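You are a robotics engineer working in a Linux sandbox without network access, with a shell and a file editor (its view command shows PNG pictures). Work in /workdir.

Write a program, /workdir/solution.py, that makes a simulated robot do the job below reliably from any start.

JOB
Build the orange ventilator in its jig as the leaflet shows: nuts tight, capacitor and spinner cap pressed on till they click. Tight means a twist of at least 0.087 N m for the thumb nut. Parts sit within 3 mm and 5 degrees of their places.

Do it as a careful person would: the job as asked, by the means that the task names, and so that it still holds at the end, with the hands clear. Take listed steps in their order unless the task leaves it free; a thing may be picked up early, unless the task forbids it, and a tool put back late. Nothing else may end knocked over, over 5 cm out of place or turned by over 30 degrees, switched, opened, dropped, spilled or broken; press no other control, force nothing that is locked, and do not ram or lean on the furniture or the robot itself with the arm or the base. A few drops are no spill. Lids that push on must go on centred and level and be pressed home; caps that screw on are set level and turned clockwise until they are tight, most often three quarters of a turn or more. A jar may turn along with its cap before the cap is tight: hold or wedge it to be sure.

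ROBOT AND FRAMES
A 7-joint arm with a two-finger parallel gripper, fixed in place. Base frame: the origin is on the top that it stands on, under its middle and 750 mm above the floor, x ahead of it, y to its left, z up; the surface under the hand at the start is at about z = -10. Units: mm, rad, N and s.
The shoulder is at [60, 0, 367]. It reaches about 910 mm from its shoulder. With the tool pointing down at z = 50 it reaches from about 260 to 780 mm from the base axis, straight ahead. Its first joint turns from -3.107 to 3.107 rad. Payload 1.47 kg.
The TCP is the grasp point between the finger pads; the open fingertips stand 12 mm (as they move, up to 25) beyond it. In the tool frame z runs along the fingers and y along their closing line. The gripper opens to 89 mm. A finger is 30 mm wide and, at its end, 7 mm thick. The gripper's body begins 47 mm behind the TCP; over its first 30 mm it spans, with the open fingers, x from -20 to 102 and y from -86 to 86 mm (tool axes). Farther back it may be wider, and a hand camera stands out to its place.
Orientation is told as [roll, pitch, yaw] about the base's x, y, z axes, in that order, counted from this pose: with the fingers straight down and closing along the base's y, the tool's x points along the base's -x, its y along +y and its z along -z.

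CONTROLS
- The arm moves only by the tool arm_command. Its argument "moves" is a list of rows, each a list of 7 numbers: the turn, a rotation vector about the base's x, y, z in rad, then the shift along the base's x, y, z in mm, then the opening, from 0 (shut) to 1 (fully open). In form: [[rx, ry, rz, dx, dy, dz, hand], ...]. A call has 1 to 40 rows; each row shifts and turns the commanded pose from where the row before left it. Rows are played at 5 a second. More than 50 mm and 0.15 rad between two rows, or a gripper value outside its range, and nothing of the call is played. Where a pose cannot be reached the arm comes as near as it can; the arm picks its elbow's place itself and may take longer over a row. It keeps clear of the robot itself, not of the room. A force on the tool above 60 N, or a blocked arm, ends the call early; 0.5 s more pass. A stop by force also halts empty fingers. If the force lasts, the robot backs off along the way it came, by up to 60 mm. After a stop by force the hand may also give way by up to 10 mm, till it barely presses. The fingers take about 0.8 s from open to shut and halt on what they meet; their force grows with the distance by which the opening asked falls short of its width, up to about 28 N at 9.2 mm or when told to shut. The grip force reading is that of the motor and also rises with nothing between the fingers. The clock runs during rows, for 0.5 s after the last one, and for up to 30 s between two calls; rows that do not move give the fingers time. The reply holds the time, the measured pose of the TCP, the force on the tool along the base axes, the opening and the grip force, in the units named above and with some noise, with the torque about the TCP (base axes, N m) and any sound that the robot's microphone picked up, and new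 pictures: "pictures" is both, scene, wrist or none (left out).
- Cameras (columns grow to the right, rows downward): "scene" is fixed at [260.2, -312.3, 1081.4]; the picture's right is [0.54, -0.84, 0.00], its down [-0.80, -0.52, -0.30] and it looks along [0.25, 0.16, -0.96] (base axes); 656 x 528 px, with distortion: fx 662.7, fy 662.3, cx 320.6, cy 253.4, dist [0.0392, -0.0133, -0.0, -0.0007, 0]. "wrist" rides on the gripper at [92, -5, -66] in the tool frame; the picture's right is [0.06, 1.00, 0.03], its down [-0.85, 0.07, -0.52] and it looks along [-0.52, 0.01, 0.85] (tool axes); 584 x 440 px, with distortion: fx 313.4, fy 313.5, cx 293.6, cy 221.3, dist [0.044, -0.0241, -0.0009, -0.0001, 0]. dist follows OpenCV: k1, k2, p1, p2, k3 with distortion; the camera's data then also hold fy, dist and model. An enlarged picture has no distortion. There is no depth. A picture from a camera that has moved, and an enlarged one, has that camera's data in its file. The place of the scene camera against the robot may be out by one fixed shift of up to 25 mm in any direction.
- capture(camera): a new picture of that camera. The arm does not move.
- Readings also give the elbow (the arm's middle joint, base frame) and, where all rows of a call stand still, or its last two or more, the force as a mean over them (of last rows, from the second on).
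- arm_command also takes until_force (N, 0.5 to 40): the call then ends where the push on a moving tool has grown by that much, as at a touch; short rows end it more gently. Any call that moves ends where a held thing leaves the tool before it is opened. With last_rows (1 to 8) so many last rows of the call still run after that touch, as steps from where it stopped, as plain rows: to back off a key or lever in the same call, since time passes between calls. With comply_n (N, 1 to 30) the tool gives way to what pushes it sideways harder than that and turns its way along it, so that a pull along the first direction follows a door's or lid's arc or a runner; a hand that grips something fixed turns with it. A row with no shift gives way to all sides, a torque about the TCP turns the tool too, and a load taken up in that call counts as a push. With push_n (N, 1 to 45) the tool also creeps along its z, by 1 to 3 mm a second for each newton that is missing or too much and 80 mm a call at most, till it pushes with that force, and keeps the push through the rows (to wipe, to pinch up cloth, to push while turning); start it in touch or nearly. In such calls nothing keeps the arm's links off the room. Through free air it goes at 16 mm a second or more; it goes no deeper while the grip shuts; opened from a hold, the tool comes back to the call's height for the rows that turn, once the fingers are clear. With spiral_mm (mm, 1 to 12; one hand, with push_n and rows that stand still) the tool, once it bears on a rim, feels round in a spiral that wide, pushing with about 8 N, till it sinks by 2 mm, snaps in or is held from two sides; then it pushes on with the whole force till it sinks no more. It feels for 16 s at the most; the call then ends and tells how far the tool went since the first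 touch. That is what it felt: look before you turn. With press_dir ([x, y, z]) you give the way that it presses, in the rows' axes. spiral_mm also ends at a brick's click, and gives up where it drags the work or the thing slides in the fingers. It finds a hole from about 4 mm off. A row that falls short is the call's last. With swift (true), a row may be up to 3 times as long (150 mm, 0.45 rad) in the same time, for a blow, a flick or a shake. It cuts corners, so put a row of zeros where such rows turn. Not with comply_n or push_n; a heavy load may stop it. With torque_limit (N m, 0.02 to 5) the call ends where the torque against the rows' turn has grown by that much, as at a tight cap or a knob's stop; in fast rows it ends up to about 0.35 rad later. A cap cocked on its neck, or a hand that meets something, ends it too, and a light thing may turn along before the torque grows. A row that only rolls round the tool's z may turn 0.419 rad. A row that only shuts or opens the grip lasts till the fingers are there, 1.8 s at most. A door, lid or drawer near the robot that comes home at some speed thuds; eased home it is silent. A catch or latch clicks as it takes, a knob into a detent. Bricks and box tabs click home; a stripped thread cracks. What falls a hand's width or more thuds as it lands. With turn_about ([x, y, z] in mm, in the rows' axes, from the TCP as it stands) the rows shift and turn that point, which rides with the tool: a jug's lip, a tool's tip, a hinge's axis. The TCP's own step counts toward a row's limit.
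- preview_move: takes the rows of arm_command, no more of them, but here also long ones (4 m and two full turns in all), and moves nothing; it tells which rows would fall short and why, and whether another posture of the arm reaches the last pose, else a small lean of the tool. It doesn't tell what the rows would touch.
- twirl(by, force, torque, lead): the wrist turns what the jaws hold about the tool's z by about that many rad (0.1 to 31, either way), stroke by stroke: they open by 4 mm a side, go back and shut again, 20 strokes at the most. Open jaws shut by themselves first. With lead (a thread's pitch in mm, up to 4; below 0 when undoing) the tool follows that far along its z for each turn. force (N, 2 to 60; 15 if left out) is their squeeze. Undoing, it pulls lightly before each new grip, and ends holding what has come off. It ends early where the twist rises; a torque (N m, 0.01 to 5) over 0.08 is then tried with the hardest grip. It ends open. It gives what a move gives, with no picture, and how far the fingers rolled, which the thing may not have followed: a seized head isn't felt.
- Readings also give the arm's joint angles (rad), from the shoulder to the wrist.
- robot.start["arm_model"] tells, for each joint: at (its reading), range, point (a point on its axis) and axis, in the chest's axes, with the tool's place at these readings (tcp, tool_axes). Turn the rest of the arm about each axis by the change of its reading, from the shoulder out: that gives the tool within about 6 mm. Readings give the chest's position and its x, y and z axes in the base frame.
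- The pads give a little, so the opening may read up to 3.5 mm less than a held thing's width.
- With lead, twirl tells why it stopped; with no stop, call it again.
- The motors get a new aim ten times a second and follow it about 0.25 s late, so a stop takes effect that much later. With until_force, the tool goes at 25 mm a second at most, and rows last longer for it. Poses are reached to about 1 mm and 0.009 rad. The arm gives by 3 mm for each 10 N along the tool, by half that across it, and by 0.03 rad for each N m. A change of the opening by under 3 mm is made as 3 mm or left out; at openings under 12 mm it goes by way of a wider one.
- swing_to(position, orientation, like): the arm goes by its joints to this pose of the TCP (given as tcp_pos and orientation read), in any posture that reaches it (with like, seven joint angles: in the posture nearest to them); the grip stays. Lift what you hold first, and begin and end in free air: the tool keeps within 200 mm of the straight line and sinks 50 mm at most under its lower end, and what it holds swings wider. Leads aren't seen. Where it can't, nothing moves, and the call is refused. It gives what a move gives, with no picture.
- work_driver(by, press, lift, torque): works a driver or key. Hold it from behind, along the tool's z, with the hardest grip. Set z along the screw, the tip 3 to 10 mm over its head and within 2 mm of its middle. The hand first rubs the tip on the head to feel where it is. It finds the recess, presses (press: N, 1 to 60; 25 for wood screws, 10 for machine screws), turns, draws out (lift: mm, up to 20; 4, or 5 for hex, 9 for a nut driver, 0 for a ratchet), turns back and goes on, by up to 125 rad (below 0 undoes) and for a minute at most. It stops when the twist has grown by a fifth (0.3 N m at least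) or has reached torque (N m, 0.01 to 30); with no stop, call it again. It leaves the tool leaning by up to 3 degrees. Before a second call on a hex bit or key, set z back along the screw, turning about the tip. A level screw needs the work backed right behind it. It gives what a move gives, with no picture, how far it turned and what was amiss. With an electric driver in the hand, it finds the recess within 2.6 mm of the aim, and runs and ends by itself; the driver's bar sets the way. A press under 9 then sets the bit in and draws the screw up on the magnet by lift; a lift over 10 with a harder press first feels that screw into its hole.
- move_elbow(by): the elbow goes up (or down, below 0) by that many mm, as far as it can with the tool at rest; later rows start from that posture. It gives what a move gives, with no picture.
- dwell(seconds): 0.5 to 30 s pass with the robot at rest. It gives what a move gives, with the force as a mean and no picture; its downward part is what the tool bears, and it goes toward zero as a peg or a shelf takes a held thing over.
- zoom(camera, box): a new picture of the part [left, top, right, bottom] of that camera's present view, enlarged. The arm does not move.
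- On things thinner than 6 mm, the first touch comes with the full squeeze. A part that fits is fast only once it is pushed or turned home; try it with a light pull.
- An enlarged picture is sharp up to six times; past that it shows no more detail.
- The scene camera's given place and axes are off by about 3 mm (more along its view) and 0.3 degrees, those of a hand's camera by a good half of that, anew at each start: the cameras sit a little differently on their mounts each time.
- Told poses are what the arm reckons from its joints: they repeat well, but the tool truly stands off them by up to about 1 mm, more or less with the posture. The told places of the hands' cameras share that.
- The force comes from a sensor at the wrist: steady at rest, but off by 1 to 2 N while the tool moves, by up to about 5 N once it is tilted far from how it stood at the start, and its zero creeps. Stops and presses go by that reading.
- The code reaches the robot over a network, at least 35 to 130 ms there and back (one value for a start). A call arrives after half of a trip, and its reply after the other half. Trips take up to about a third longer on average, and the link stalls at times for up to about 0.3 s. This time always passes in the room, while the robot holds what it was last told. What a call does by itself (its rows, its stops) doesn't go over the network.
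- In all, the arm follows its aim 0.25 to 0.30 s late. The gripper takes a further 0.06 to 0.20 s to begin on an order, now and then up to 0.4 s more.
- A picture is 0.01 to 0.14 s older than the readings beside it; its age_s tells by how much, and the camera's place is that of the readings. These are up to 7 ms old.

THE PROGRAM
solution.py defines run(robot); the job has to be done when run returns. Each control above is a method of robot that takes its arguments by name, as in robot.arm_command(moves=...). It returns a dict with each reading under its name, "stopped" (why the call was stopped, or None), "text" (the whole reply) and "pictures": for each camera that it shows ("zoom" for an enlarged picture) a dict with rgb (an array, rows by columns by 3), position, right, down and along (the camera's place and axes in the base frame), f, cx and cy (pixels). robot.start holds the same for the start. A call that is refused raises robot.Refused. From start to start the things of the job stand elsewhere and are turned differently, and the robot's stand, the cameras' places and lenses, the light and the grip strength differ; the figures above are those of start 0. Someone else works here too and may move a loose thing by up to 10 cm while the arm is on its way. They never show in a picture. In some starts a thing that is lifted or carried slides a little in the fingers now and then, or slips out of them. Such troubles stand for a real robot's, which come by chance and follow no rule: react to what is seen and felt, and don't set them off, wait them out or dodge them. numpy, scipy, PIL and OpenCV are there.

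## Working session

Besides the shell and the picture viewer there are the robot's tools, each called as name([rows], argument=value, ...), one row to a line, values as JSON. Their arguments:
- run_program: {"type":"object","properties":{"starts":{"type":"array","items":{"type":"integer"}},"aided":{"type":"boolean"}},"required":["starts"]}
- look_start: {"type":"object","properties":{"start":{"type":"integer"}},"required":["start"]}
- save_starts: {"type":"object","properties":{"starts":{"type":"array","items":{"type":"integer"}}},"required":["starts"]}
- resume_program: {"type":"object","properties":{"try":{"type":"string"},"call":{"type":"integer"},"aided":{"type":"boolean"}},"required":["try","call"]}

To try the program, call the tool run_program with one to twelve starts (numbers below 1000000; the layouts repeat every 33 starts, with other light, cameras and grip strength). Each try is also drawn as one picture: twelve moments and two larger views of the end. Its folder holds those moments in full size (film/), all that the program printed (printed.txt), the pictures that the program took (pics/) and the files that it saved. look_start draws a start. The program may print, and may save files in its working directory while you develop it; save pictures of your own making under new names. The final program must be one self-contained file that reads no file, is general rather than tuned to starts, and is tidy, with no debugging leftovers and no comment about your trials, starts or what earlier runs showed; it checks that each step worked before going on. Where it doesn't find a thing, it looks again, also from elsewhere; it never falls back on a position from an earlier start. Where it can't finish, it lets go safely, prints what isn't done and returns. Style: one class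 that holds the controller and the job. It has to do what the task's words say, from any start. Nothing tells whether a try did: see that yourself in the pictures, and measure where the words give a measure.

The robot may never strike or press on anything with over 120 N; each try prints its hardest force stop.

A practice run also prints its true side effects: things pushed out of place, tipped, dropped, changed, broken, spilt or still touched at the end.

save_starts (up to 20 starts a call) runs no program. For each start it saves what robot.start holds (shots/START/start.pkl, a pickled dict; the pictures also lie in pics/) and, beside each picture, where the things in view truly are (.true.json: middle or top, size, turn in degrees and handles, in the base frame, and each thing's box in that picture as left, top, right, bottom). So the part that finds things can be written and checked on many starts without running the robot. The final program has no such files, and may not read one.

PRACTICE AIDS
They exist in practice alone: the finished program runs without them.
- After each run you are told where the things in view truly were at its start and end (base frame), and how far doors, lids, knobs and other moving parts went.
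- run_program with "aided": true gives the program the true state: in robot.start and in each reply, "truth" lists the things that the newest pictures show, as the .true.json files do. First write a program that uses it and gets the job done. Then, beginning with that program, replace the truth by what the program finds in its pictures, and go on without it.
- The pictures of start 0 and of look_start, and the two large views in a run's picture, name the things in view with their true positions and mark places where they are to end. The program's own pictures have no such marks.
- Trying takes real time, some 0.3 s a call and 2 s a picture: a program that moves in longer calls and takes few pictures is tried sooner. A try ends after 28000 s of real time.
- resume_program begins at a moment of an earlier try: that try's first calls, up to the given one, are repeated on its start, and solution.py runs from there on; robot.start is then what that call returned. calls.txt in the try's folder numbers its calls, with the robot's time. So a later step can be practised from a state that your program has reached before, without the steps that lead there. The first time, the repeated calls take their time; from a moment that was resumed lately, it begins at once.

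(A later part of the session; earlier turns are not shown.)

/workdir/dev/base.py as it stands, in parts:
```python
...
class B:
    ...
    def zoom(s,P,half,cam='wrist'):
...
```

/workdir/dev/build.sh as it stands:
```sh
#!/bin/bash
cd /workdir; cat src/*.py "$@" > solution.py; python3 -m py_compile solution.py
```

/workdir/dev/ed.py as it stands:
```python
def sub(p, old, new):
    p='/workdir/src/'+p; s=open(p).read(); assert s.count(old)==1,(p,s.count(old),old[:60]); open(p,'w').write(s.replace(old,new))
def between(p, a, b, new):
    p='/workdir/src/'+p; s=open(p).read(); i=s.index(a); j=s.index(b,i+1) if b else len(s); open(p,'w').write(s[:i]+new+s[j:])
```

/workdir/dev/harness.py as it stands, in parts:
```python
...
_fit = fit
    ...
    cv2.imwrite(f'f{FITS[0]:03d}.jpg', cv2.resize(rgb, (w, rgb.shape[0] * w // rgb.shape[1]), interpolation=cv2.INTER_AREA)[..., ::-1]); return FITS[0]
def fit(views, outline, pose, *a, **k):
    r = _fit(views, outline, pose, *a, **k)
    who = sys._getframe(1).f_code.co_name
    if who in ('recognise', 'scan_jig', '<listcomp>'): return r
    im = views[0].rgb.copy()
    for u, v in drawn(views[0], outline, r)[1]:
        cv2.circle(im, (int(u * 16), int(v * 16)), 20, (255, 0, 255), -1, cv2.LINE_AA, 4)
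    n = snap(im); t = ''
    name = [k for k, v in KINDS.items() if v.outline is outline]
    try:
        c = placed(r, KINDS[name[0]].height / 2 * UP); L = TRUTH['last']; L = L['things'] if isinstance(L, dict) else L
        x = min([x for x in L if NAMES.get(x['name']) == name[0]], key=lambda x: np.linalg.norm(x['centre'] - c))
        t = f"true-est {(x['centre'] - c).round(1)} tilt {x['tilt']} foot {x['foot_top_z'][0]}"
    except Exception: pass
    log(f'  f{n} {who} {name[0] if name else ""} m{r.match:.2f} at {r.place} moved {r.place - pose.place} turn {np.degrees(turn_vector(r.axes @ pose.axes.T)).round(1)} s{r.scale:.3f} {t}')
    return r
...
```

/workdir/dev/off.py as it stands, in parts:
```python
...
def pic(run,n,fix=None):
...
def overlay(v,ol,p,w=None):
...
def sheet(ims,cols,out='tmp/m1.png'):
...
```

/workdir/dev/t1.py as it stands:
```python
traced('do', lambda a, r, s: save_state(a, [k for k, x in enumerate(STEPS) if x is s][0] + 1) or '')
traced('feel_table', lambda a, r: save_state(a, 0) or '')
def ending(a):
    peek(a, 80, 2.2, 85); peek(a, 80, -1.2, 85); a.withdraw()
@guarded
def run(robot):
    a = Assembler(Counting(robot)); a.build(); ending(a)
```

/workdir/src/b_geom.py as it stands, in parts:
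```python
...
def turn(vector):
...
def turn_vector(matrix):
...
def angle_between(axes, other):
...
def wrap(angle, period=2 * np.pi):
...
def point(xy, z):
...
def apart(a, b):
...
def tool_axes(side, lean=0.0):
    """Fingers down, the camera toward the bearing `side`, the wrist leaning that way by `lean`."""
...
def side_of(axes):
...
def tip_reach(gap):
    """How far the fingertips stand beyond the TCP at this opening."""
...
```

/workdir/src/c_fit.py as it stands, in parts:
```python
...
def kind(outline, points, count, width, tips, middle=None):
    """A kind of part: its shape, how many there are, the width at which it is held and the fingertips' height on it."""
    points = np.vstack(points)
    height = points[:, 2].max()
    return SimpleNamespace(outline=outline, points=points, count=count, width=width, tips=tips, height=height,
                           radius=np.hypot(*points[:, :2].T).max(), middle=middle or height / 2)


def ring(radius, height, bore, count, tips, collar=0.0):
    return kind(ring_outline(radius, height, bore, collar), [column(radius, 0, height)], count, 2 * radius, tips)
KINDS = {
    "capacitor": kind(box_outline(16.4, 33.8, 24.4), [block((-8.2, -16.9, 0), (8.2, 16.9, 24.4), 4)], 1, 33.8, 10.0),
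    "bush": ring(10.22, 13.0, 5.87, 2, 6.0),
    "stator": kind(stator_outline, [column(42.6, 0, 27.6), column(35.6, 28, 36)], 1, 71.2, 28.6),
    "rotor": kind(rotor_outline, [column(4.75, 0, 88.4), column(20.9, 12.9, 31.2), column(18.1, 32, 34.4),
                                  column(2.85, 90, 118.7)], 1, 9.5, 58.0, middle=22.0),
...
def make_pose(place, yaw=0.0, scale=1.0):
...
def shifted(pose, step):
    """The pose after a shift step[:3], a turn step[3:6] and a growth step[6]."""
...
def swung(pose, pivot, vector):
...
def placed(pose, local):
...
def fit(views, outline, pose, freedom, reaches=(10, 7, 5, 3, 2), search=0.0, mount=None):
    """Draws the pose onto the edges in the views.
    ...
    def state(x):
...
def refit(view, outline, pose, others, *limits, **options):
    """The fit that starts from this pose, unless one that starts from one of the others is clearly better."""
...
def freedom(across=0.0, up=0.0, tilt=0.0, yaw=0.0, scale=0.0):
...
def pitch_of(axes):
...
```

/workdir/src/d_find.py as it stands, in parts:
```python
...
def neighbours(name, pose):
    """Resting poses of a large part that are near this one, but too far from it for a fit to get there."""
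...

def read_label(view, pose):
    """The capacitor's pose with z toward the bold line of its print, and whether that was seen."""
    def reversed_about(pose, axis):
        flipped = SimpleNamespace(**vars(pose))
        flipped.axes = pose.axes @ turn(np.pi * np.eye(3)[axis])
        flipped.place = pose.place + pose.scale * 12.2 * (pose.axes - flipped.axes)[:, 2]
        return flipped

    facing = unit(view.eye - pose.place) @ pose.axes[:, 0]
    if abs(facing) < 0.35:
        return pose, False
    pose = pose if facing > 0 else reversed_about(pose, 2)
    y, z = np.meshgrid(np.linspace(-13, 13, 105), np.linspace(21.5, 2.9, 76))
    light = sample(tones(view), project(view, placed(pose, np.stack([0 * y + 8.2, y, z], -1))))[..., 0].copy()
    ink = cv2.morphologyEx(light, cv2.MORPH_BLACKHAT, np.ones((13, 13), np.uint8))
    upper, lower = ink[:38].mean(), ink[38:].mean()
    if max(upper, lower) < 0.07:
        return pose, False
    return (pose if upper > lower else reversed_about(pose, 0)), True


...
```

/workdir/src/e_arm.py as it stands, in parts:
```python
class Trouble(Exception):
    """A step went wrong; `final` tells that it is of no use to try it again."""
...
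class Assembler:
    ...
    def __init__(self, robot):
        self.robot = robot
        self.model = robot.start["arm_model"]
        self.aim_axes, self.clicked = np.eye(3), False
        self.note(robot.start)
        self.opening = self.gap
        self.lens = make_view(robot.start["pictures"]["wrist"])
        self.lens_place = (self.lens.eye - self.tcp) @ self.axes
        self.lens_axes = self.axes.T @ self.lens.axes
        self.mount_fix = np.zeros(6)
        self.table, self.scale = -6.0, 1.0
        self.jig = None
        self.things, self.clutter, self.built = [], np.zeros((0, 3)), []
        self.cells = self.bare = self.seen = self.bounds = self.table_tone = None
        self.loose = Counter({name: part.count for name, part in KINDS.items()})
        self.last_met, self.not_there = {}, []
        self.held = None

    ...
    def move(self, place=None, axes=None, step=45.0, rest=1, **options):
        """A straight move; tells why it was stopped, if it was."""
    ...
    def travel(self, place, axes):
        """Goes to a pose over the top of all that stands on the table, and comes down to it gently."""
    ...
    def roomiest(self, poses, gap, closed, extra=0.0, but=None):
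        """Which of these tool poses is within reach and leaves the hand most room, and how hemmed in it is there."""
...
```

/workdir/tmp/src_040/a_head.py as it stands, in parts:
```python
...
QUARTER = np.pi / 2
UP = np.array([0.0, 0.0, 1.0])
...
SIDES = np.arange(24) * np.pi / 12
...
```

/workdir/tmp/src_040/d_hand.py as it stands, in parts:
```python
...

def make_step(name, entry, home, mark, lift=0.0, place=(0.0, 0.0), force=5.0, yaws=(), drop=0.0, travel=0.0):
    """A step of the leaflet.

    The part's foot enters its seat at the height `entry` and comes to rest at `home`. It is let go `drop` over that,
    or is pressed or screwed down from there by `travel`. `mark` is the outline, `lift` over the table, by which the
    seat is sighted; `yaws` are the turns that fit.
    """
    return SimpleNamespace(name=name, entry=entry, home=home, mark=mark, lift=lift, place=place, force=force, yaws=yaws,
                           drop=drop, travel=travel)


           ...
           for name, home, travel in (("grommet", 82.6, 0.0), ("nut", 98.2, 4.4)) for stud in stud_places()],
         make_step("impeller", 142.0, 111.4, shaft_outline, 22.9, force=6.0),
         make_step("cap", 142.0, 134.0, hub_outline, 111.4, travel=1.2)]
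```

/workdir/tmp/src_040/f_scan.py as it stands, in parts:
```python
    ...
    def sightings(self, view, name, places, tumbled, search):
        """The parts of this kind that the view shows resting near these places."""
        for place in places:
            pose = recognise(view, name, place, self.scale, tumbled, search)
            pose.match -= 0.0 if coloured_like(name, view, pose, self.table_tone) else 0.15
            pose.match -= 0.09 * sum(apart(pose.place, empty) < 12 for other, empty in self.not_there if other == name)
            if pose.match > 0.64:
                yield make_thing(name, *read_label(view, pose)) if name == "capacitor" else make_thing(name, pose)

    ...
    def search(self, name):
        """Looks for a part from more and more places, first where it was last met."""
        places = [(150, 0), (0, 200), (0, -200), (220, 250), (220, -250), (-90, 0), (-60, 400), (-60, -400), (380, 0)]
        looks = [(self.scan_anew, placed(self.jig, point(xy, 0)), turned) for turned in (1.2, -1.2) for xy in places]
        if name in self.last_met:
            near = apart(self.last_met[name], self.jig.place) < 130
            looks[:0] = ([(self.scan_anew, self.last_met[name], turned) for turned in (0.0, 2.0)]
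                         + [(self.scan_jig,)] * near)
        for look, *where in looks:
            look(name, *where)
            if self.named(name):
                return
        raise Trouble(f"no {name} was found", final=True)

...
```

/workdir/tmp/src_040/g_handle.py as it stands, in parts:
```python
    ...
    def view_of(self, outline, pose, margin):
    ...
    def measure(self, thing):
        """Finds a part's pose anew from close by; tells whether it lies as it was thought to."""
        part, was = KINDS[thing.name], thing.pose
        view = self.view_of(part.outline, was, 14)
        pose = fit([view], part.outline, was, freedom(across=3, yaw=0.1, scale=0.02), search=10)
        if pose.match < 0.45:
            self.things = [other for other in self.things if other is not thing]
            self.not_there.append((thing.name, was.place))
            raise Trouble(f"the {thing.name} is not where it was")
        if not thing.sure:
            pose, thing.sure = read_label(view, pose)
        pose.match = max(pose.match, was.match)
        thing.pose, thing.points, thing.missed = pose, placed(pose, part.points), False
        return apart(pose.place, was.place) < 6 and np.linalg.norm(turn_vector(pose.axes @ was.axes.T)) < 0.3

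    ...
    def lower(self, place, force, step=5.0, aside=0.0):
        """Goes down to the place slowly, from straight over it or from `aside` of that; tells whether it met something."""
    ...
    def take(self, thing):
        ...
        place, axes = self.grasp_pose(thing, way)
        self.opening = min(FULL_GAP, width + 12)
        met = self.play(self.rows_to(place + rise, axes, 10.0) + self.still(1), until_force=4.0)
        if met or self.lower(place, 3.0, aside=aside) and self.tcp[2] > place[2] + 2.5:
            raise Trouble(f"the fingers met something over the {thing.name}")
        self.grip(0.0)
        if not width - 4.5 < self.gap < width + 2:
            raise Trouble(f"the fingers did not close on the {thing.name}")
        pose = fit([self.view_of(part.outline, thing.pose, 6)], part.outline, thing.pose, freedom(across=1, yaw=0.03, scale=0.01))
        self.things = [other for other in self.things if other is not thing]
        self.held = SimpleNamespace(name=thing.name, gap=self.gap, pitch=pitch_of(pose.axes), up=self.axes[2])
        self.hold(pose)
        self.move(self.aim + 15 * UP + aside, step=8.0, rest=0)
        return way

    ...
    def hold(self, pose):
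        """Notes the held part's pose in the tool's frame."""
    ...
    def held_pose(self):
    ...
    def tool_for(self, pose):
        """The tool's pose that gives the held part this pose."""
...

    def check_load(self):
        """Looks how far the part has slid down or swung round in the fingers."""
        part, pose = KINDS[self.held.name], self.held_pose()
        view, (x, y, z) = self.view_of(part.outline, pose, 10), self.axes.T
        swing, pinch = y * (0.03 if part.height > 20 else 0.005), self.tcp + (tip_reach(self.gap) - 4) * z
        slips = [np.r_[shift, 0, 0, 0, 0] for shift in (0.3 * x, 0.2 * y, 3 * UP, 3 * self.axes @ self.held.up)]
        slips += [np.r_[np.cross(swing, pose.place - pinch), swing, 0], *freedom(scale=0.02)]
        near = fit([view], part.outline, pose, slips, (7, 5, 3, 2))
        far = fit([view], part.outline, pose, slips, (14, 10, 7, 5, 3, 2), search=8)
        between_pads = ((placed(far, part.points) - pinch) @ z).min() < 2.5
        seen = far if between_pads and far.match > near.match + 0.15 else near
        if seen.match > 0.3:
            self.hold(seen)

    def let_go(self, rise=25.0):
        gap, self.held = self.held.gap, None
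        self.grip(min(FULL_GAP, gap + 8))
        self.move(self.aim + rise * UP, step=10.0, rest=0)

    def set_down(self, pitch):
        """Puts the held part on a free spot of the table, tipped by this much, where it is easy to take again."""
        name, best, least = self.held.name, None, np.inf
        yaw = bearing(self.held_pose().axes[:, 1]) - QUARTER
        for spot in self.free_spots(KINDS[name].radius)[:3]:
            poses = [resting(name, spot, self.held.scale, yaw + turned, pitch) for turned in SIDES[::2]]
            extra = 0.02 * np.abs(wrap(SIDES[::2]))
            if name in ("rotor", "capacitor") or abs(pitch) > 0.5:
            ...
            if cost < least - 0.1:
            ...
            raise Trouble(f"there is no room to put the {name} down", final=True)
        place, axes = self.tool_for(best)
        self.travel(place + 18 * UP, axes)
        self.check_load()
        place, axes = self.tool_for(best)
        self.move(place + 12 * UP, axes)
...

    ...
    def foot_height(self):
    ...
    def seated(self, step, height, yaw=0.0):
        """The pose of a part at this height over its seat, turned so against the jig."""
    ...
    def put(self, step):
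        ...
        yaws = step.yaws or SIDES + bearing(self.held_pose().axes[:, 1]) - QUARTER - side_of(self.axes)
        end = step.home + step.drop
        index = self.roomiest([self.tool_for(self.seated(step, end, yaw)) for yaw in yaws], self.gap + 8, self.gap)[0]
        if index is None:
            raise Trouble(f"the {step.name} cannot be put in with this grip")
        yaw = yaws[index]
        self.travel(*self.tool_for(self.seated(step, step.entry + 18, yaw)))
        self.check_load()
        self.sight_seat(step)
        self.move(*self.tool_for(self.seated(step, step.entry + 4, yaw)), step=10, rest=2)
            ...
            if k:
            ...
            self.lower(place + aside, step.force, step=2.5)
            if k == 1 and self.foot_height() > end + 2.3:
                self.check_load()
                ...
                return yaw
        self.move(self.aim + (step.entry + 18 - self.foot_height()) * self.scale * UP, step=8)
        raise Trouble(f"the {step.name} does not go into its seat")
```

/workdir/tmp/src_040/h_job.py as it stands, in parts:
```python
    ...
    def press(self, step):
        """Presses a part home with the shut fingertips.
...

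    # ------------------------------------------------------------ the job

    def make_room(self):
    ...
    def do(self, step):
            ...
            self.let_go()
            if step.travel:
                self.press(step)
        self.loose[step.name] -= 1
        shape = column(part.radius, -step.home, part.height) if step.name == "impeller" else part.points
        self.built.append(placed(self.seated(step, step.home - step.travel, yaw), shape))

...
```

```bash
cd /workdir && cat > tmp/e.py <<'E'
exec(open('dev/ed.py').read())
sub('f_scan.py','if pose.match > 0.64:','if pose.match > (0.54 if KINDS[name].radius > 20 else 0.64) - tumbled * self.lenience:')
sub('e_arm.py','self.last_met, self.not_there = {}, []','self.last_met, self.not_there, self.lenience = {}, [], 0.0')
sub('f_scan.py','''        for look, *where in looks:
            look(name, *where)
''','''        for count, (look, *where) in enumerate(looks):
            self.lenience = 0.07 * (count >= len(looks) - len(places))
            look(name, *where)
            self.lenience = 0.0
''')
sub('f_scan.py','"""Looks for a part from more and more places, first where it was last met."""','"""Looks for a part from more and more places, first where it was last met; the last round takes a poorer match."""')
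sub('g_handle.py','pose = fit([view], part.outline, was, freedom(across=3, yaw=0.1, scale=0.02), search=10)',
 'pose = refit(view, part.outline, was, neighbours(thing.name, was), freedom(across=3, yaw=0.1, scale=0.02), search=10)')
sub('g_handle.py','return apart(pose.place, was.place) < 6 and np.linalg.norm(turn_vector(pose.axes @ was.axes.T)) < 0.3','return apart(pose.place, was.place) < 6 and angle_between(pose.axes, was.axes) < 0.18')
sub('g_handle.py','''        pose = fit([self.view_of(part.outline, thing.pose, 6)], part.outline, thing.pose, freedom(across=1, yaw=0.03, scale=0.01))
''','''        pose = refit(self.view_of(part.outline, thing.pose, 6), part.outline, thing.pose, neighbours(thing.name, thing.pose),
                     freedom(across=1, yaw=0.03, scale=0.01))
''')
sub('g_handle.py','''        self.held = SimpleNamespace(name=thing.name, gap=self.gap, pitch=pitch_of(pose.axes), up=self.axes[2])
''','''        self.held = SimpleNamespace(name=thing.name, gap=self.gap, up=self.axes[2],
                                    pitch=0.0 if way.pitch is None else pitch_of(pose.axes))
''')
between('g_handle.py','    def check_load','    def let_go','''    def check_load(self):
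        """Looks how the part has slid or swung in the fingers; tells whether it is still turned as it was."""
        name, pose = self.held.name, self.held_pose()
        pinch = self.tcp + (tip_reach(self.gap) - 4) * self.axes[:, 2]
        view = self.view_of(KINDS[name].outline, pose, 10)
        seen = slipped(view, name, pose, pinch, self.axes, self.axes @ self.held.up)
        if seen.match > 0.3:
            self.hold(seen)
        return angle_between(self.held_pose().axes, pose.axes) < 0.1

    def bring(self, pose):
        """Takes the held part to this pose, anew where it turns out to have swung in the fingers."""
        for _ in range(3):
            self.travel(*self.tool_for(pose))
            if self.check_load():
                break

''')
sub('d_find.py','''def read_label(''','''def slipped(view, name, pose, pinch, axes, was_up):
    """The pose that a part has slid or swung into, between pads that meet it at `pinch` and close along y of `axes`."""
    part, (x, y, z) = KINDS[name], axes.T
    swing = y * (0.03 if part.height > 20 else 0.005)
    slips = [np.r_[shift, 0, 0, 0, 0] for shift in (0.3 * x, 0.2 * y, 3 * UP, 3 * was_up)]
    slips += [np.r_[np.cross(swing, pose.place - pinch), swing, 0], *freedom(scale=0.02)]
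    slips += [np.r_[0, 0, 0, 0.03 * pose.axes[:, 2], 0]] * int(part.radius > 50)
    others = neighbours(name, pose) if name != "rotor" else [swung(pose, pinch, 0.07 * k * y) for k in range(-13, 14)]
    near = refit(view, part.outline, pose, others, slips, (7, 5, 3, 2))
    far = refit(view, part.outline, pose, others, slips, (14, 10, 7, 5, 3, 2), search=8)
    between_pads = ((placed(far, part.points) - pinch) @ z).min() < 2.5
    return far if between_pads and far.match > near.match + 0.15 else near


def read_label(''')
sub('g_handle.py','''        place, axes = self.tool_for(best)
        self.travel(place + 18 * UP, axes)
        self.check_load()
''','''        self.bring(shifted(best, np.r_[18 * UP, 0, 0, 0, 0]))
''')
sub('g_handle.py','''        self.travel(*self.tool_for(self.seated(step, step.entry + 18, yaw)))
        self.check_load()
''','''        self.bring(self.seated(step, step.entry + 18, yaw))
''')
E
python3 tmp/e.py; grep -nE "f(2[7-9]|3[0-7]) " runs/039_start11/log.txt | cut -c1-170; grep -n zoom runs/039_start11/calls.txt | sed -n '1,200p' | awk -F: '$1>205 && $1<226' | cut -c1-120; ls runs/039_start11/pics | grep -E "^2[2-6]" | tr '\n' ' '; grep -E "rotor" runs/039_start18/log.txt runs/032_start8/log.txt | cut -c1-200
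```

```text
206:  f27 measure rotor m0.62 at [403.25 -96.11  16.62] moved [1.68 2.76 0.  ] turn [ 0.  -0.   0.1] s0.987 true-est [0.2 0.2 0.4] tilt 90 foot -8.0
210:  f28 take rotor m0.69 at [403.99 -96.48  16.62] moved [ 0.74 -0.37  0.  ] turn [0. 0. 0.] s0.989 true-est [-0.7 -0.5  0.4] tilt 90 foot -8.0
217:  f29 check_load rotor m0.73 at [418.43  82.68  34.49] moved [ 0.02 -0.03 -0.22] turn [ 0.2 -0.  -0. ] s0.991 true-est [-0.3  1.1  0.7] tilt 90 foot 10.0
218:  f30 check_load rotor m0.72 at [418.43  82.68  34.53] moved [ 0.02 -0.04 -0.19] turn [ 0.2 -0.  -0. ] s0.991 true-est [-0.3  1.1  0.7] tilt 90 foot 10.0
226:  f31 measure rotor m0.51 at [418.16  83.31  16.3 ] moved [-0.24  0.86  0.  ] turn [ 0.   0.  -0.6] s0.991 true-est [1.5 0.5 0.7] tilt 90 foot -8.0
230:  f32 take rotor m0.55 at [418.19  83.6   16.3 ] moved [0.03 0.29 0.  ] turn [ 0.   0.  -0.3] s0.988 true-est [0.7 0.  0.7] tilt 90 foot -8.0
236:  f33 check_load rotor m0.29 at [ 305.55 -372.82   75.09] moved [ 1.87 -1.65 -0.2 ] turn [-1.3 -1.4 -0. ] s0.992 true-est [ 1.1 -1.6 -1.9] tilt 32 foot 68.0
237:  f34 check_load rotor m0.26 at [ 307.18 -374.27   71.56] moved [ 3.5  -3.1  -3.73] turn [0.7 0.8 0. ] s1.006 true-est [-2.7  1.9  0.7] tilt 32 foot 68.0
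238:  f35 sight_seat  m0.34 at [ 304.57 -371.17   -4.27] moved [ 0.11 -0.06  0.  ] turn [0. 0. 0.] s1.005 
243:  f36 check_load rotor m0.34 at [ 304.66 -372.46   55.97] moved [-0.07  0.07 -0.13] turn [-0.1 -0.1 -0. ] s0.987 true-est [ 1.6 -1.7 -1.5] tilt 31 foot 49.0
244:  f37 check_load rotor m0.29 at [ 300.5  -368.54   57.09] moved [-4.23  3.98  0.99] turn [1.7 1.9 0. ] s0.970 true-est [ 3.8 -3.8 -1.6] tilt 31 foot 49.0
206:206 379.5 s zoom
210:210 385.4 s zoom
215:215 397.9 s zoom
216:216 398.1 s zoom
221:221 403.9 s zoom
221_zoom.json 221_zoom.png 225_zoom.json 225_zoom.png 232_zoom.json 232_zoom.png 240_zoom.json 240_zoom.png 245_zoom.json 245_zoom.png 250_zoom.json 250_zoom.png 251_zoom.json 251_zoom.png 257_zoom.json 257_zoom.png runs/039_start18/log.txt:  id size 19 at [ 417.66 -187.86] -> rotor 0.72
runs/039_start18/log.txt:  things front shell(392,-283) stator(278,-320) impeller(353,-626) None(338,-180) rotor(429,-196,p90) capacitor(187,-297) cap(130,-430) bush(96,-565) bush(133,-297) nut(197,-5
runs/039_start18/log.txt:== STEP 3 rotor
runs/039_start18/log.txt:  f29 measure rotor m0.74 at [ 391.13 -191.72   19.6 ] moved [1.93 1.11 0.  ] turn [-0. -0. -0.] s0.968 true-est [-0.4 -0.7 -0.6] tilt 90 foot -9.0
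runs/039_start18/log.txt:  f30 take rotor m0.80 at [ 391.52 -191.57   19.6 ] moved [0.39 0.16 0.  ] turn [ 0. -0.  0.] s0.966 true-est [-0.7 -0.9 -0.6] tilt 90 foot -9.0
runs/039_start18/log.txt:  took rotor off -90 lean 0.00 tips 7.0 pitch 1.5707963267948963 gap 39.9 held [-21.35  -0.36  11.05]
runs/039_start18/log.txt:  f31 check_load rotor m0.72 at [456.56 -39.07  37.18] moved [-0.14 -0.03  0.03] turn [ 0.3 -0.   0. ] s0.964 true-est [-0.1  0.1  0. ] tilt 90 foot 8.0
runs/039_start18/log.txt:  f32 check_load rotor m0.72 at [456.56 -39.07  37.14] moved [-0.14 -0.02 -0.01] turn [ 0.3 -0.   0. ] s0.965 true-est [-0.1  0.1  0. ] tilt 90 foot 8.0
runs/039_start18/log.txt:  f33 measure rotor m0.47 at [457.76 -36.55  19.32] moved [0.25 2.18 0.  ] turn [0. 0. 0.] s0.967 true-est [-0.2 -0.2 -0.3] tilt 90 foot -9.0
runs/039_start18/log.txt:  f34 take rotor m0.51 at [457.45 -37.    19.32] moved [-0.31 -0.45  0.  ] turn [ 0.  0. -0.] s0.966 true-est [ 0.1  0.2 -0.3] tilt 90 foot -9.0
runs/039_start18/log.txt:  took rotor off 90 lean -0.87 tips 8.8 pitch None gap 9.1 held [30.59 -0.42 61.72]
runs/039_start18/log.txt:  f35 check_load rotor m0.66 at [ 283.65 -433.51   76.7 ] moved [ 0.23  0.69 -0.56] turn [ 0.6 -0.6 -0. ] s0.972 true-est [-1.1  0.2 -0.4] tilt 0 foot 76.0
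runs/039_start18/log.txt:  f36 check_load rotor m0.64 at [ 283.31 -433.81   76.63] moved [-0.11  0.39 -0.63] turn [ 0.2 -0.2 -0. ] s0.972 true-est [-1.   0.2 -0.3] tilt 0 foot 76.0
runs/039_start18/log.txt:  put rotor foot 23.8 (home 22.9) aside [ 0.47 -0.43]
runs/032_start8/log.txt:  id size 20 at [260.17 384.53] -> rotor 0.75
runs/032_start8/log.txt:  things front shell(389,332) stator(358,210) impeller(751,275) None(269,289) rotor(271,392,p102) None(878,94) capacitor(456,81,p-90) cap(534,320) bush(648,104) bush(389,135) n
runs/032_start8/log.txt:== STEP 3 rotor
runs/032_start8/log.txt:  f28 measure rotor m0.71 at [266.74 350.53  20.82] moved [-0.15 -0.04  0.  ] turn [ 0.   0.  -0.3] s1.033 true-est [-1.1 -1.2 -0. ] tilt 102 foot -30.0
runs/032_start8/log.txt:  f29 take rotor m0.73 at [266.92 350.76  20.82] moved [0.18 0.23 0.  ] turn [-0.  0. -0.] s1.033 true-est [-0.3 -1.3 -0. ] tilt 102 foot -30.0
runs/032_start8/log.txt:  took rotor off -90 lean 0.00 tips 7.0 pitch 1.7807963267948965 gap 42.4 held [-22.15   0.1    3.08]
runs/032_start8/log.txt:  f30 check_load rotor m0.72 at [198.45 417.69  38.81] moved [ 0.16  0.33 -0.23] turn [-0.1 -0.2 -0. ] s1.033 true-est [ 0.9 -1.   0.3] tilt 102 foot -12.0
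runs/032_start8/log.txt:  f31 check_load rotor m0.71 at [198.47 417.68  38.7 ] moved [ 0.19  0.31 -0.34] turn [-0.1 -0.1 -0. ] s1.032 true-est [ 0.8 -1.   0.3] tilt 102 foot -12.0
runs/032_start8/log.txt:== STEP 3 rotor
runs/032_start8/log.txt:  f32 measure rotor m0.65 at [198.17 417.33  20.54] moved [-0.24 -0.44  0.  ] turn [-0.  -0.  -0.1] s1.039 true-est [ 0.5 -0.9  0.3] tilt 102 foot -30.0
runs/032_start8/log.txt:  f33 take rotor m0.75 at [198.19 416.74  20.54] moved [ 0.02 -0.59  0.  ] turn [-0.   0.  -0.4] s1.036 true-est [ 0.1 -0.6  0.3] tilt 102 foot -30.0
runs/032_start8/log.txt:  took rotor off 90 lean -1.08 tips 2.8 pitch None gap 9.6 held [37.27  0.18 67.22]
runs/032_start8/log.txt:  f34 check_load rotor m0.63 at [516.63 208.57  74.82] moved [-0.3  -0.06 -0.36] turn [0.1 0.  0. ] s1.041 true-est [-0.7  0.6 -0.6] tilt 0 foot 74.0
runs/032_start8/log.txt:  f35 check_load rotor m0.65 at [516.64 208.56  74.8 ] moved [-0.3  -0.08 -0.38] turn [0.1 0.  0. ] s1.041 true-est [-0.7  0.6 -0.6] tilt 0 foot 74.0
runs/032_start8/log.txt:  put rotor foot 23.3 (home 22.9) aside [0.57 0.33]
runs/032_start8/log.txt:  f37 seen_seated rotor m0.68 at [517.24 208.29  16.46] moved [0.42 0.48 0.25] turn [0. 0. 0.] s1.043 true-est [-0.2  0.7 -0.3] tilt 0 foot 16.0
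```

```bash
cd /workdir && cat > tmp/e.py <<'E'
exec(open('dev/ed.py').read())
sub('c_fit.py','''    """A kind of part: its shape, how many there are, the width at which it is held and the fingertips' height on it."""
    points = np.vstack(points)
    height = points[:, 2].max()
    return SimpleNamespace(outline=outline, points=points, count=count, width=width, tips=tips, height=height,
                           radius=np.hypot(*points[:, :2].T).max(), middle=middle or height / 2)''','''    """A kind of part: its shape, how many there are, the width at which it is held and the fingertips' height on it.

    `enough` is the match by which it is recognised; a small outline matches more easily by chance.
    """
    points = np.vstack(points)
    height, radius = points[:, 2].max(), np.hypot(*points[:, :2].T).max()
    return SimpleNamespace(outline=outline, points=points, count=count, width=width, tips=tips, height=height,
                           radius=radius, middle=middle or height / 2, enough=0.54 if radius > 20 else 0.64)''')
sub('f_scan.py','(0.54 if KINDS[name].radius > 20 else 0.64)','KINDS[name].enough')
sub('g_handle.py','if pose.match < 0.45:','if pose.match < part.enough - 0.19:')
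E
python3 tmp/e.py; cat >> dev/off.py <<'E'
def tool_of(a,run,k):
    v=pic(run,k); ax=v.axes@a.lens_axes.T; return v.eye-ax@a.lens_place, ax
E
cat > tmp/a.py <<'E'
exec(open('dev/off.py').read())
import time
run='039_start11'; a=state(run,3); ims=[]
tcp0,ax0=tool_of(a,run,245)
p0=make_pose([418.19,83.6,16.3],-QUARTER-0.02,0.988); p0.axes=p0.axes@turn([0,QUARTER,0])
v=pic(run,245,a.mount_fix); p0=refit(v,rotor_outline,p0,neighbours('rotor',p0),freedom(across=1,yaw=.03,scale=.01)); print(p0.match,p0.place,pitch_of(p0.axes))
for k in (250,257):
    tcp,ax=tool_of(a,run,k); v=pic(run,k,a.mount_fix)
    p=SimpleNamespace(place=tcp+ax@((p0.place-tcp0)@ax0),axes=ax@ax0.T@p0.axes,scale=p0.scale,match=0)
    t=time.time(); s=slipped(v,'rotor',p,tcp+(tip_reach(9.2)-4)*ax[:,2],ax,ax@ax0[2])
    print(time.time()-t,s.match,np.degrees(np.arccos(s.axes[2,2])),placed(s,59.35*UP),placed(s,KINDS['rotor'].points)[:,2].min(),s.scale); ims.append(overlay(v,rotor_outline,s,420))
run='039_start10'; a=state(run,6)
ks=sorted(int(os.path.basename(f).split('_')[0]) for f in glob.glob(f'runs/{run}/pics/*zoom.json'))
for k in ks:
    tcp,ax=tool_of(a,run,k)
    if np.linalg.norm(tcp-[471,80,206])<2 and len(ims)<9:
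        v=pic(run,k,a.mount_fix); p=make_pose(tcp+ax@[0,0,58.2],side_of(ax)+np.pi/4,a.scale)
        t=time.time(); s=slipped(v,'front shell',p,tcp+(tip_reach(27)-4)*ax[:,2],ax,UP)
        print(k,round(time.time()-t,2),s.match,np.degrees(turn_vector(s.axes@p.axes.T)),s.place-p.place); ims.append(overlay(v,shell_outline,s,420))
sheet(ims[:3]+ims[4:9:2],3)
E
python3 tmp/a.py
```

```text
0.5545454545454546 [418.16  83.56  16.3 ] 1.5707963267948963
0.37221288681030273 0.5 31.713762411778198 [ 305.68 -372.87  132.28] 80.28302429803848 0.984728847059111
0.376309871673584 0.5454545454545454 28.081834198403687 [ 306.   -373.92  113.92] 60.279911397317655 0.9854508352268416
321 0.21 0.65625 [ 0.4   0.46 -3.27] [-0.37  0.19 -1.12]
322 0.14 1.0 [-0.08 -0.1  -4.03] [ 0.   -0.12 -0.59]
382 0.22 0.6171875 [-0.19  0.15 -5.56] [-0.19 -0.07  0.42]
383 0.14 0.8484848484848485 [-0.1   0.08 -4.93] [-0.11 -0.05  0.85]
443 0.21 0.62890625 [ 0.16  0.21 -5.97] [-0.02  0.28 -0.02]
444 0.14 0.7352941176470589 [-0.02 -0.03 -5.38] [0.05 0.06 0.46]
505 0.22 0.6953125 [  0.18   0.24 -11.43] [-0.24  0.05  0.3 ]
```

View /workdir/tmp/m1.png

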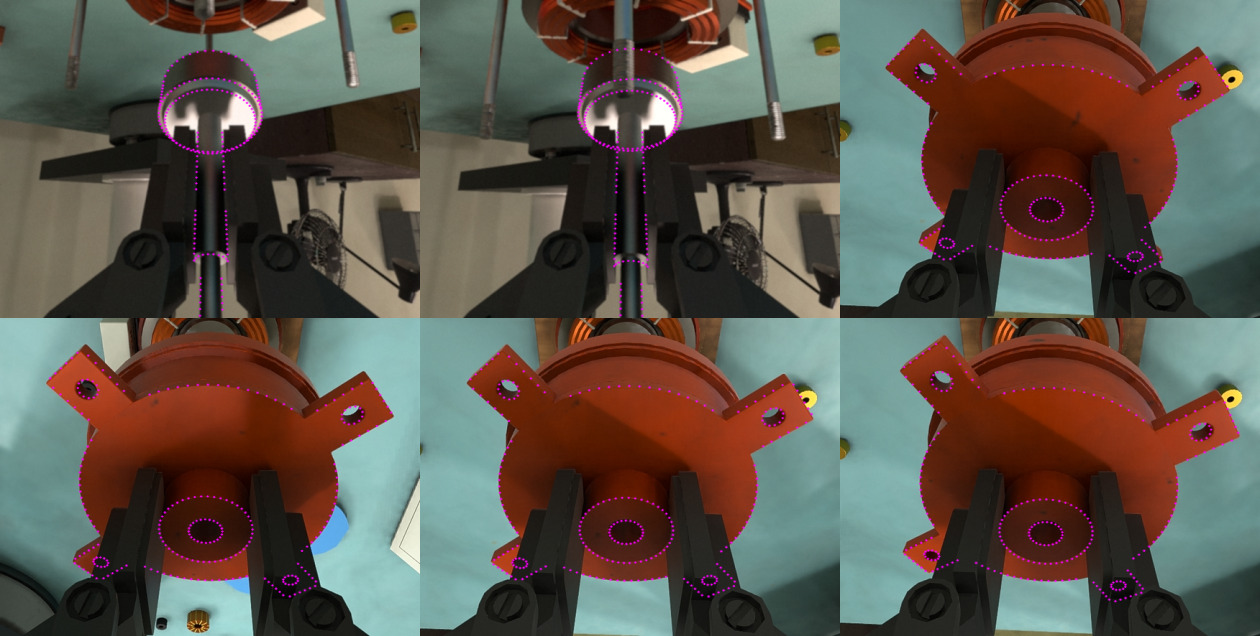

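```bash
cd /workdir && cat > tmp/e.py <<'E'
exec(open('dev/ed.py').read())
sub('d_find.py','*freedom(scale=0.02)]','*freedom(scale=0.005 if part.radius > 20 else 0.02)]')
between('g_handle.py','''            if k == 1 and self.foot_height()''','''        self.move(self.aim + (step.entry + 18''','''            if step.snug and end + 2.3 < self.foot_height() < step.entry - 3.5:
                self.lower(point(self.tcp, place[2]), 20.0, step=2.5)
            if k == 1 and self.foot_height() > deep_enough:
                self.check_load()
            if self.foot_height() < deep_enough:
                if step.mark is studs_outline and not self.check_load():
                    break
                return yaw
''')
sub('g_handle.py','''        end = step.home + step.drop
''','''        end = step.home + step.drop
        deep_enough = step.entry - 7 if step.snug else end + 2.3
''')
sub('d_hand.py','drop=0.0, travel=0.0):','drop=0.0, travel=0.0, snug=False):')
sub('d_hand.py','''seat is sighted; `yaws` are the turns that fit.''','''seat is sighted; `yaws` are the turns that fit. A `snug` part may stick on its way and is then pushed on.''')
sub('d_hand.py','drop=drop, travel=travel)','drop=drop, travel=travel, snug=snug)')
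sub('d_hand.py','shaft_outline, 22.9, force=6.0),','shaft_outline, 22.9, force=6.0, snug=True),')
sub('h_job.py','''    # ------------------------------------------------------------ the job
''','''    def push_down(self, step):
        """Pushes a part down to the shaft's shoulder, with a fingertip on either side of the shaft."""
        top = self.seated(step, step.home + KINDS[step.name].height).place + tip_reach(14) * UP
        poses = [(top, tool_axes(side_of(self.axes) + turned)) for turned in SIDES]
        axes = poses[self.roomiest(poses, 14, 14, 0.05 * np.abs(wrap(SIDES)))[0] or 0][1]
        self.move(point(self.tcp, max(self.tcp[2], top[2] + 45)), rest=0)
        self.opening = 14.0
        self.travel(top + 40 * UP, axes)
        self.lower(top - 8 * UP, 8.0, step=2.5)
        if self.tcp[2] > top[2] + 1:
            self.lower(top - 15 * UP, 40.0, step=1.5)
        if self.tcp[2] > top[2] + 3:
            raise Trouble(f"the {step.name} does not go down to its seat", final=True)
        self.move(self.aim + 25 * UP, step=10.0, rest=0)

    # ------------------------------------------------------------ the job
''')
sub('h_job.py','''            if step.travel:
                self.press(step)
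''','''            if step.travel:
                self.press(step)
            if step.snug:
                self.push_down(step)
''')
E
python3 tmp/e.py; python3 tmp/a.py; sed -n '/def put/,$p' src/g_handle.py
```

```text
0.5545454545454546 [418.16  83.56  16.3 ] 1.5707963267948963
0.38133764266967773 0.509090909090909 31.68944195435742 [ 305.57 -372.76  132.29] 80.19530669337747 0.9864626582388456
0.37818264961242676 0.5409090909090909 28.055581572923174 [ 305.97 -373.88  113.92] 60.20954876878365 0.986562092180042
321 0.21 0.62890625 [ 0.38  0.46 -3.28] [-0.48  0.29 -1.38]
322 0.14 1.0 [-0.05 -0.06 -4.02] [-0.03 -0.09 -0.6 ]
382 0.21 0.6015625 [-0.18  0.14 -5.55] [-0.35 -0.23  0.06]
383 0.14 0.7741935483870968 [-0.17  0.14 -5.24] [-0.21 -0.15  1.18]
443 0.21 0.6015625 [ 0.17  0.21 -5.94] [-0.17  0.39 -0.35]
444 0.14 0.6470588235294118 [-0.24 -0.32 -6.49] [ 0.22 -0.12  0.65]
505 0.21 0.69140625 [  0.18   0.25 -11.43] [-0.32  0.13  0.11]
    def put(self, step):
        """Lowers the held part into its seat, trying round about where it lands on a rim; gives its turn against the jig."""
        yaws = step.yaws or SIDES + bearing(self.held_pose().axes[:, 1]) - QUARTER - side_of(self.axes)
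        end = step.home + step.drop
        deep_enough = step.entry - 7 if step.snug else end + 2.3
        index = self.roomiest([self.tool_for(self.seated(step, end, yaw)) for yaw in yaws], self.gap + 8, self.gap)[0]
        if index is None:
            raise Trouble(f"the {step.name} cannot be put in with this grip")
        yaw = yaws[index]
        self.bring(self.seated(step, step.entry + 18, yaw))
        self.sight_seat(step)
        self.move(*self.tool_for(self.seated(step, step.entry + 4, yaw)), step=10, rest=2)
        for k, (aside, turned) in enumerate(PROBES):
            place, axes = self.tool_for(self.seated(step, end - (0 if step.drop else 5), yaw + turned))
            if k:
                self.move(self.aim + 4 * UP, axes, rest=0)
            self.lower(place + aside, step.force, step=2.5)
            if step.snug and end + 2.3 < self.foot_height() < step.entry - 3.5:
                self.lower(point(self.tcp, place[2]), 20.0, step=2.5)
            if k == 1 and self.foot_height() > deep_enough:
                self.check_load()
            if self.foot_height() < deep_enough:
                if step.mark is studs_outline and not self.check_load():
                    break
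                return yaw
        self.move(self.aim + (step.entry + 18 - self.foot_height()) * self.scale * UP, step=8)
        raise Trouble(f"the {step.name} does not go into its seat")
```

```bash
cd /workdir && cat > tmp/e.py <<'E'
exec(open('dev/ed.py').read())
sub('g_handle.py','''                if step.mark is studs_outline and not self.check_load():
                    break
                return yaw
''','''                if KINDS[step.name].radius < 50 or self.check_load() and self.foot_height() < deep_enough + 1.5:
                    return yaw
                break
''')
sub('../dev/harness.py','''def fit(views, outline, pose, *a, **k):
    r = _fit(views, outline, pose, *a, **k)
    who = sys._getframe(1).f_code.co_name
    if who in ('recognise', 'scan_jig', '<listcomp>'): return r
''','''_refit, _slipped = refit, slipped
def refit(view, outline, pose, *a, **k):
    return shown(_refit(view, outline, pose, *a, **k), [view], outline, pose)
def slipped(view, name, pose, *a, **k):
    return shown(_slipped(view, name, pose, *a, **k), [view], KINDS[name].outline, pose)
def fit(views, outline, pose, *a, **k):
    return shown(_fit(views, outline, pose, *a, **k), views, outline, pose)
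def shown(r, views, outline, pose):
    who = sys._getframe(2).f_code.co_name
    if who in ('recognise', 'scan_jig', '<listcomp>', 'refit', 'slipped'): return r
''')
E
python3 tmp/e.py; dev/build.sh dev/harness.py dev/t1.py
```

```text
(no output)
```

run_program(starts=[10,11,13,14], aided=true)

```text
start 10: the program ran to its end; ended at 681 s after 372 calls; force stops 0; side effects: none; picture: runs/041_start10/film.png
truly, at the start (base frame, mm): bronze bush middle [579.0, 360.0, -2.0], turned 135.0 degrees; bronze bush middle [484.0, -39.0, -2.0], turned 112.0 degrees; wound stator middle [567.0, 169.0, 9.0], turned -119.0 degrees; motor rotor middle [379.0, 300.0, 50.0], turned 32.0 degrees; nylon spacer middle [390.0, 23.0, -3.0], turned -7.0 degrees; front shell middle [670.0, 118.0, 14.0], turned -134.0 degrees; black grommet middle [366.0, 105.0, -4.0], turned 34.0 degrees; black grommet middle [779.0, 244.0, -4.0], turned 46.0 degrees; black grommet middle [589.0, 12.0, -4.0], turned 139.0 degrees; fan impeller middle [361.0, -122.0, 2.0], turned -150.0 degrees; thumb nut middle [273.0, -44.0, -2.0], turned -116.0 degrees; thumb nut middle [398.0, 203.0, -2.0], turned 77.0 degrees; thumb nut middle [339.0, 13.0, -2.0], turned -51.0 degrees; thumb nut middle [513.0, 295.0, -2.0], turned -149.0 degrees; run capacitor middle [542.0, -43.0, 0.0], turned -83.0 degrees; spinner cap middle [475.0, 402.0, 2.0], turned -87.0 degrees
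truly, at the end (base frame, mm): wound stator middle [471.0, 80.0, 37.0], turned -176.0 degrees; motor rotor middle [471.0, 80.0, 72.0], turned 6.0 degrees; front shell middle [471.0, 79.0, 63.0], turned 138.0 degrees; black grommet middle [419.0, 77.0, 78.0], turned -127.0 degrees; black grommet middle [175.0, -169.0, -4.0], turned -67.0 degrees; black grommet middle [779.0, 244.0, -4.0], turned 46.0 degrees; black grommet middle [589.0, 12.0, -4.0], turned 139.0 degrees; fan impeller middle [361.0, -122.0, 2.0], turned -150.0 degrees; thumb nut middle [273.0, -44.0, -2.0], turned -116.0 degrees; thumb nut middle [398.0, 203.0, -2.0], turned 77.0 degrees; thumb nut middle [339.0, 13.0, -2.0], turned -51.0 degrees; thumb nut middle [513.0, 295.0, -2.0], turned -149.0 degrees; run capacitor middle [429.0, 117.0, 35.0], turned 48.0 degrees; spinner cap middle [475.0, 402.0, 2.0], turned -87.0 degrees; rear shell middle [463.0, 86.0, 48.0], turned -132.0 degrees; leaflet middle [689.0, -116.0, 135.0], turned -132.0 degrees
Trying again: the fingers did not close on the capacitor.
Trying again: the arm did not get where it was sent.
Trying again: the arm did not get where it was sent.
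Trying again: the arm did not get where it was sent.
Trying again: the arm did not get where it was sent.
Trying again: the arm did not get where it was sent.
Trying again: the arm did not get where it was sent.
Trying again: the arm did not get where it was sent.
Stopped: the arm did not get where it was sent. Not done: grommet, grommet, grommet, nut, nut, nut, nut, impeller, cap.

start 11: the program ran to its end; ended at 1535 s after 705 calls; force stops 0; side effects: none; picture: runs/041_start11/film.png
truly, at the start (base frame, mm): bronze bush middle [275.0, -627.0, 3.0], turned -104.0 degrees; bronze bush middle [450.0, -116.0, 3.0], turned 32.0 degrees; wound stator middle [291.0, -207.0, 14.0], turned -139.0 degrees; motor rotor middle [462.0, -97.0, 17.0], turned -91.0 degrees; nylon spacer middle [176.0, -622.0, 2.0], turned 31.0 degrees; front shell middle [415.0, -213.0, 19.0], turned -70.0 degrees; black grommet middle [141.0, -462.0, 1.0], turned -153.0 degrees; black grommet middle [218.0, -451.0, 1.0], turned 179.0 degrees; black grommet middle [278.0, -488.0, 1.0], turned 65.0 degrees; black grommet middle [101.0, -479.0, 1.0], turned -149.0 degrees; fan impeller middle [376.0, -537.0, 7.0], turned 102.0 degrees; thumb nut middle [426.0, -399.0, 2.0], turned 50.0 degrees; thumb nut middle [18.0, -612.0, 2.0], turned -112.0 degrees; thumb nut middle [103.0, -168.0, 2.0], turned 102.0 degrees; thumb nut middle [102.0, -393.0, 2.0], turned -171.0 degrees; run capacitor middle [223.0, -71.0, 5.0], turned 89.0 degrees
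truly, at the end (base frame, mm): wound stator middle [312.0, -379.0, 54.0], turned -83.0 degrees; motor rotor middle [303.0, -371.0, 88.0], turned -13.0 degrees; front shell middle [305.0, -373.0, 81.0], turned -85.0 degrees; black grommet middle [336.0, -328.0, 95.0], turned -74.0 degrees; black grommet middle [268.0, -412.0, 95.0], turned -103.0 degrees; black grommet middle [341.0, -401.0, 111.0], turned 69.0 degrees; black grommet middle [262.0, -337.0, 79.0], turned -143.0 degrees; fan impeller middle [376.0, -537.0, 7.0], turned 102.0 degrees; thumb nut middle [339.0, -399.0, 122.0], turned 141.0 degrees; thumb nut middle [43.0, -507.0, 2.0], turned 77.0 degrees; thumb nut middle [266.0, -409.0, 105.0], turned -100.0 degrees; thumb nut middle [102.0, -393.0, 2.0], turned -171.0 degrees; run capacitor middle [255.0, -386.0, 41.0], turned -86.0 degrees; spinner cap middle [153.0, -582.0, 7.0], turned 148.0 degrees; rear shell middle [299.0, -378.0, 63.0], turned -86.0 degrees; leaflet middle [598.0, -363.0, 137.0], turned -88.0 degrees
Trying again: the capacitor slipped out of the fingers.
Trying again: the capacitor slipped out of the fingers.
Trying again: the capacitor slipped out of the fingers.
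Trying again: the arm did not get where it was sent.
Trying again: the arm did not get where it was sent.
Trying again: the arm did not get where it was sent.
Trying again: a nut does not run down its stud.
Trying again: the nut slipped out of the fingers.
Trying again: the arm did not get where it was sent.
Trying again: the arm did not get where it was sent.
Trying again: the arm did not get where it was sent.
Trying again: the arm did not get where it was sent.
Trying again: the arm did not get where it was sent.
Stopped: the arm did not get where it was sent. Not done: nut, nut, nut, impeller, cap.

start 13: the program ran to its end; ended at 1417 s after 583 calls; force stops 0; side effects: none; picture: runs/041_start13/film.png
truly, at the start (base frame, mm): bronze bush middle [616.0, -34.0, -2.0], turned 122.0 degrees; bronze bush middle [508.0, -475.0, -2.0], turned -14.0 degrees; wound stator middle [534.0, 25.0, 10.0], turned -68.0 degrees; motor rotor middle [328.0, -149.0, 53.0], turned -135.0 degrees; nylon spacer middle [364.0, -93.0, -3.0], turned 69.0 degrees; front shell middle [451.0, -61.0, 15.0], turned -48.0 degrees; black grommet middle [555.0, -273.0, -4.0], turned -70.0 degrees; black grommet middle [651.0, -148.0, -4.0], turned -78.0 degrees; black grommet middle [634.0, -202.0, -4.0], turned -107.0 degrees; black grommet middle [483.0, -244.0, -4.0], turned -79.0 degrees; fan impeller middle [740.0, -315.0, 2.0], turned 141.0 degrees; thumb nut middle [371.0, 112.0, -2.0], turned 40.0 degrees; thumb nut middle [452.0, -333.0, -2.0], turned -87.0 degrees; thumb nut middle [589.0, -336.0, -2.0], turned -157.0 degrees; thumb nut middle [397.0, -230.0, -2.0], turned 158.0 degrees; run capacitor middle [624.0, -501.0, 0.0], turned 133.0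 degrees
truly, at the end (base frame, mm): wound stator middle [543.0, -167.0, 39.0], turned -27.0 degrees; front shell middle [544.0, -167.0, 67.0], turned -139.0 degrees; black grommet middle [539.0, -222.0, 82.0], turned -73.0 degrees; fan impeller middle [549.0, -164.0, 117.0], turned 83.0 degrees; thumb nut middle [540.0, -221.0, 93.0], turned -177.0 degrees; run capacitor middle [499.0, -206.0, 37.0], turned 131.0 degrees; spinner cap middle [544.0, -167.0, 139.0], turned -156.0 degrees; rear shell middle [535.0, -174.0, 51.0], turned -49.0 degrees; leaflet middle [763.0, 29.0, 132.0], turned -48.0 degrees; ring choke middle [740.0, -457.0, -1.0], turned -92.0 degrees
The ventilator is built.

start 14: the program ran to its end; ended at 1470 s after 580 calls; force stops 0; side effects: none; picture: runs/041_start14/film.png
truly, at the start (base frame, mm): bronze bush middle [565.0, 430.0, 5.0], turned -134.0 degrees; bronze bush middle [497.0, 430.0, 5.0], turned -178.0 degrees; wound stator middle [418.0, 379.0, 17.0], turned -171.0 degrees; motor rotor middle [431.0, 93.0, 60.0], turned -64.0 degrees; nylon spacer middle [214.0, 175.0, 4.0], turned 151.0 degrees; front shell middle [396.0, 231.0, 22.0], turned -5.0 degrees; black grommet middle [292.0, 466.0, 3.0], turned -44.0 degrees; black grommet middle [580.0, 399.0, 3.0], turned 53.0 degrees; black grommet middle [756.0, -5.0, 3.0], turned -20.0 degrees; black grommet middle [512.0, 136.0, 3.0], turned -168.0 degrees; fan impeller middle [743.0, 316.0, 9.0], turned 1.0 degrees; thumb nut middle [512.0, 104.0, 4.0], turned 157.0 degrees; thumb nut middle [772.0, 75.0, 4.0], turned -35.0 degrees; thumb nut middle [408.0, 46.0, 4.0], turned 51.0 degrees; thumb nut middle [867.0, 132.0, 4.0], turned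 -145.0 degrees; run capacitor middle [282.0, 103.0, 7.0], turned -133.0 degrees
truly, at the end (base frame, mm): front shell middle [532.0, 265.0, 74.0], turned -94.0 degrees; fan impeller middle [538.0, 261.0, 124.0], turned 26.0 degrees; thumb nut middle [490.0, 229.0, 100.0], turned 48.0 degrees; spinner cap middle [532.0, 265.0, 147.0], turned 105.0 degrees; rear shell middle [530.0, 254.0, 58.0], turned -4.0 degrees; leaflet middle [556.0, 557.0, 132.0], turned -5.0 degrees; ring choke middle [872.0, 209.0, 5.0], turned 18.0 degrees
The ventilator is built.
```

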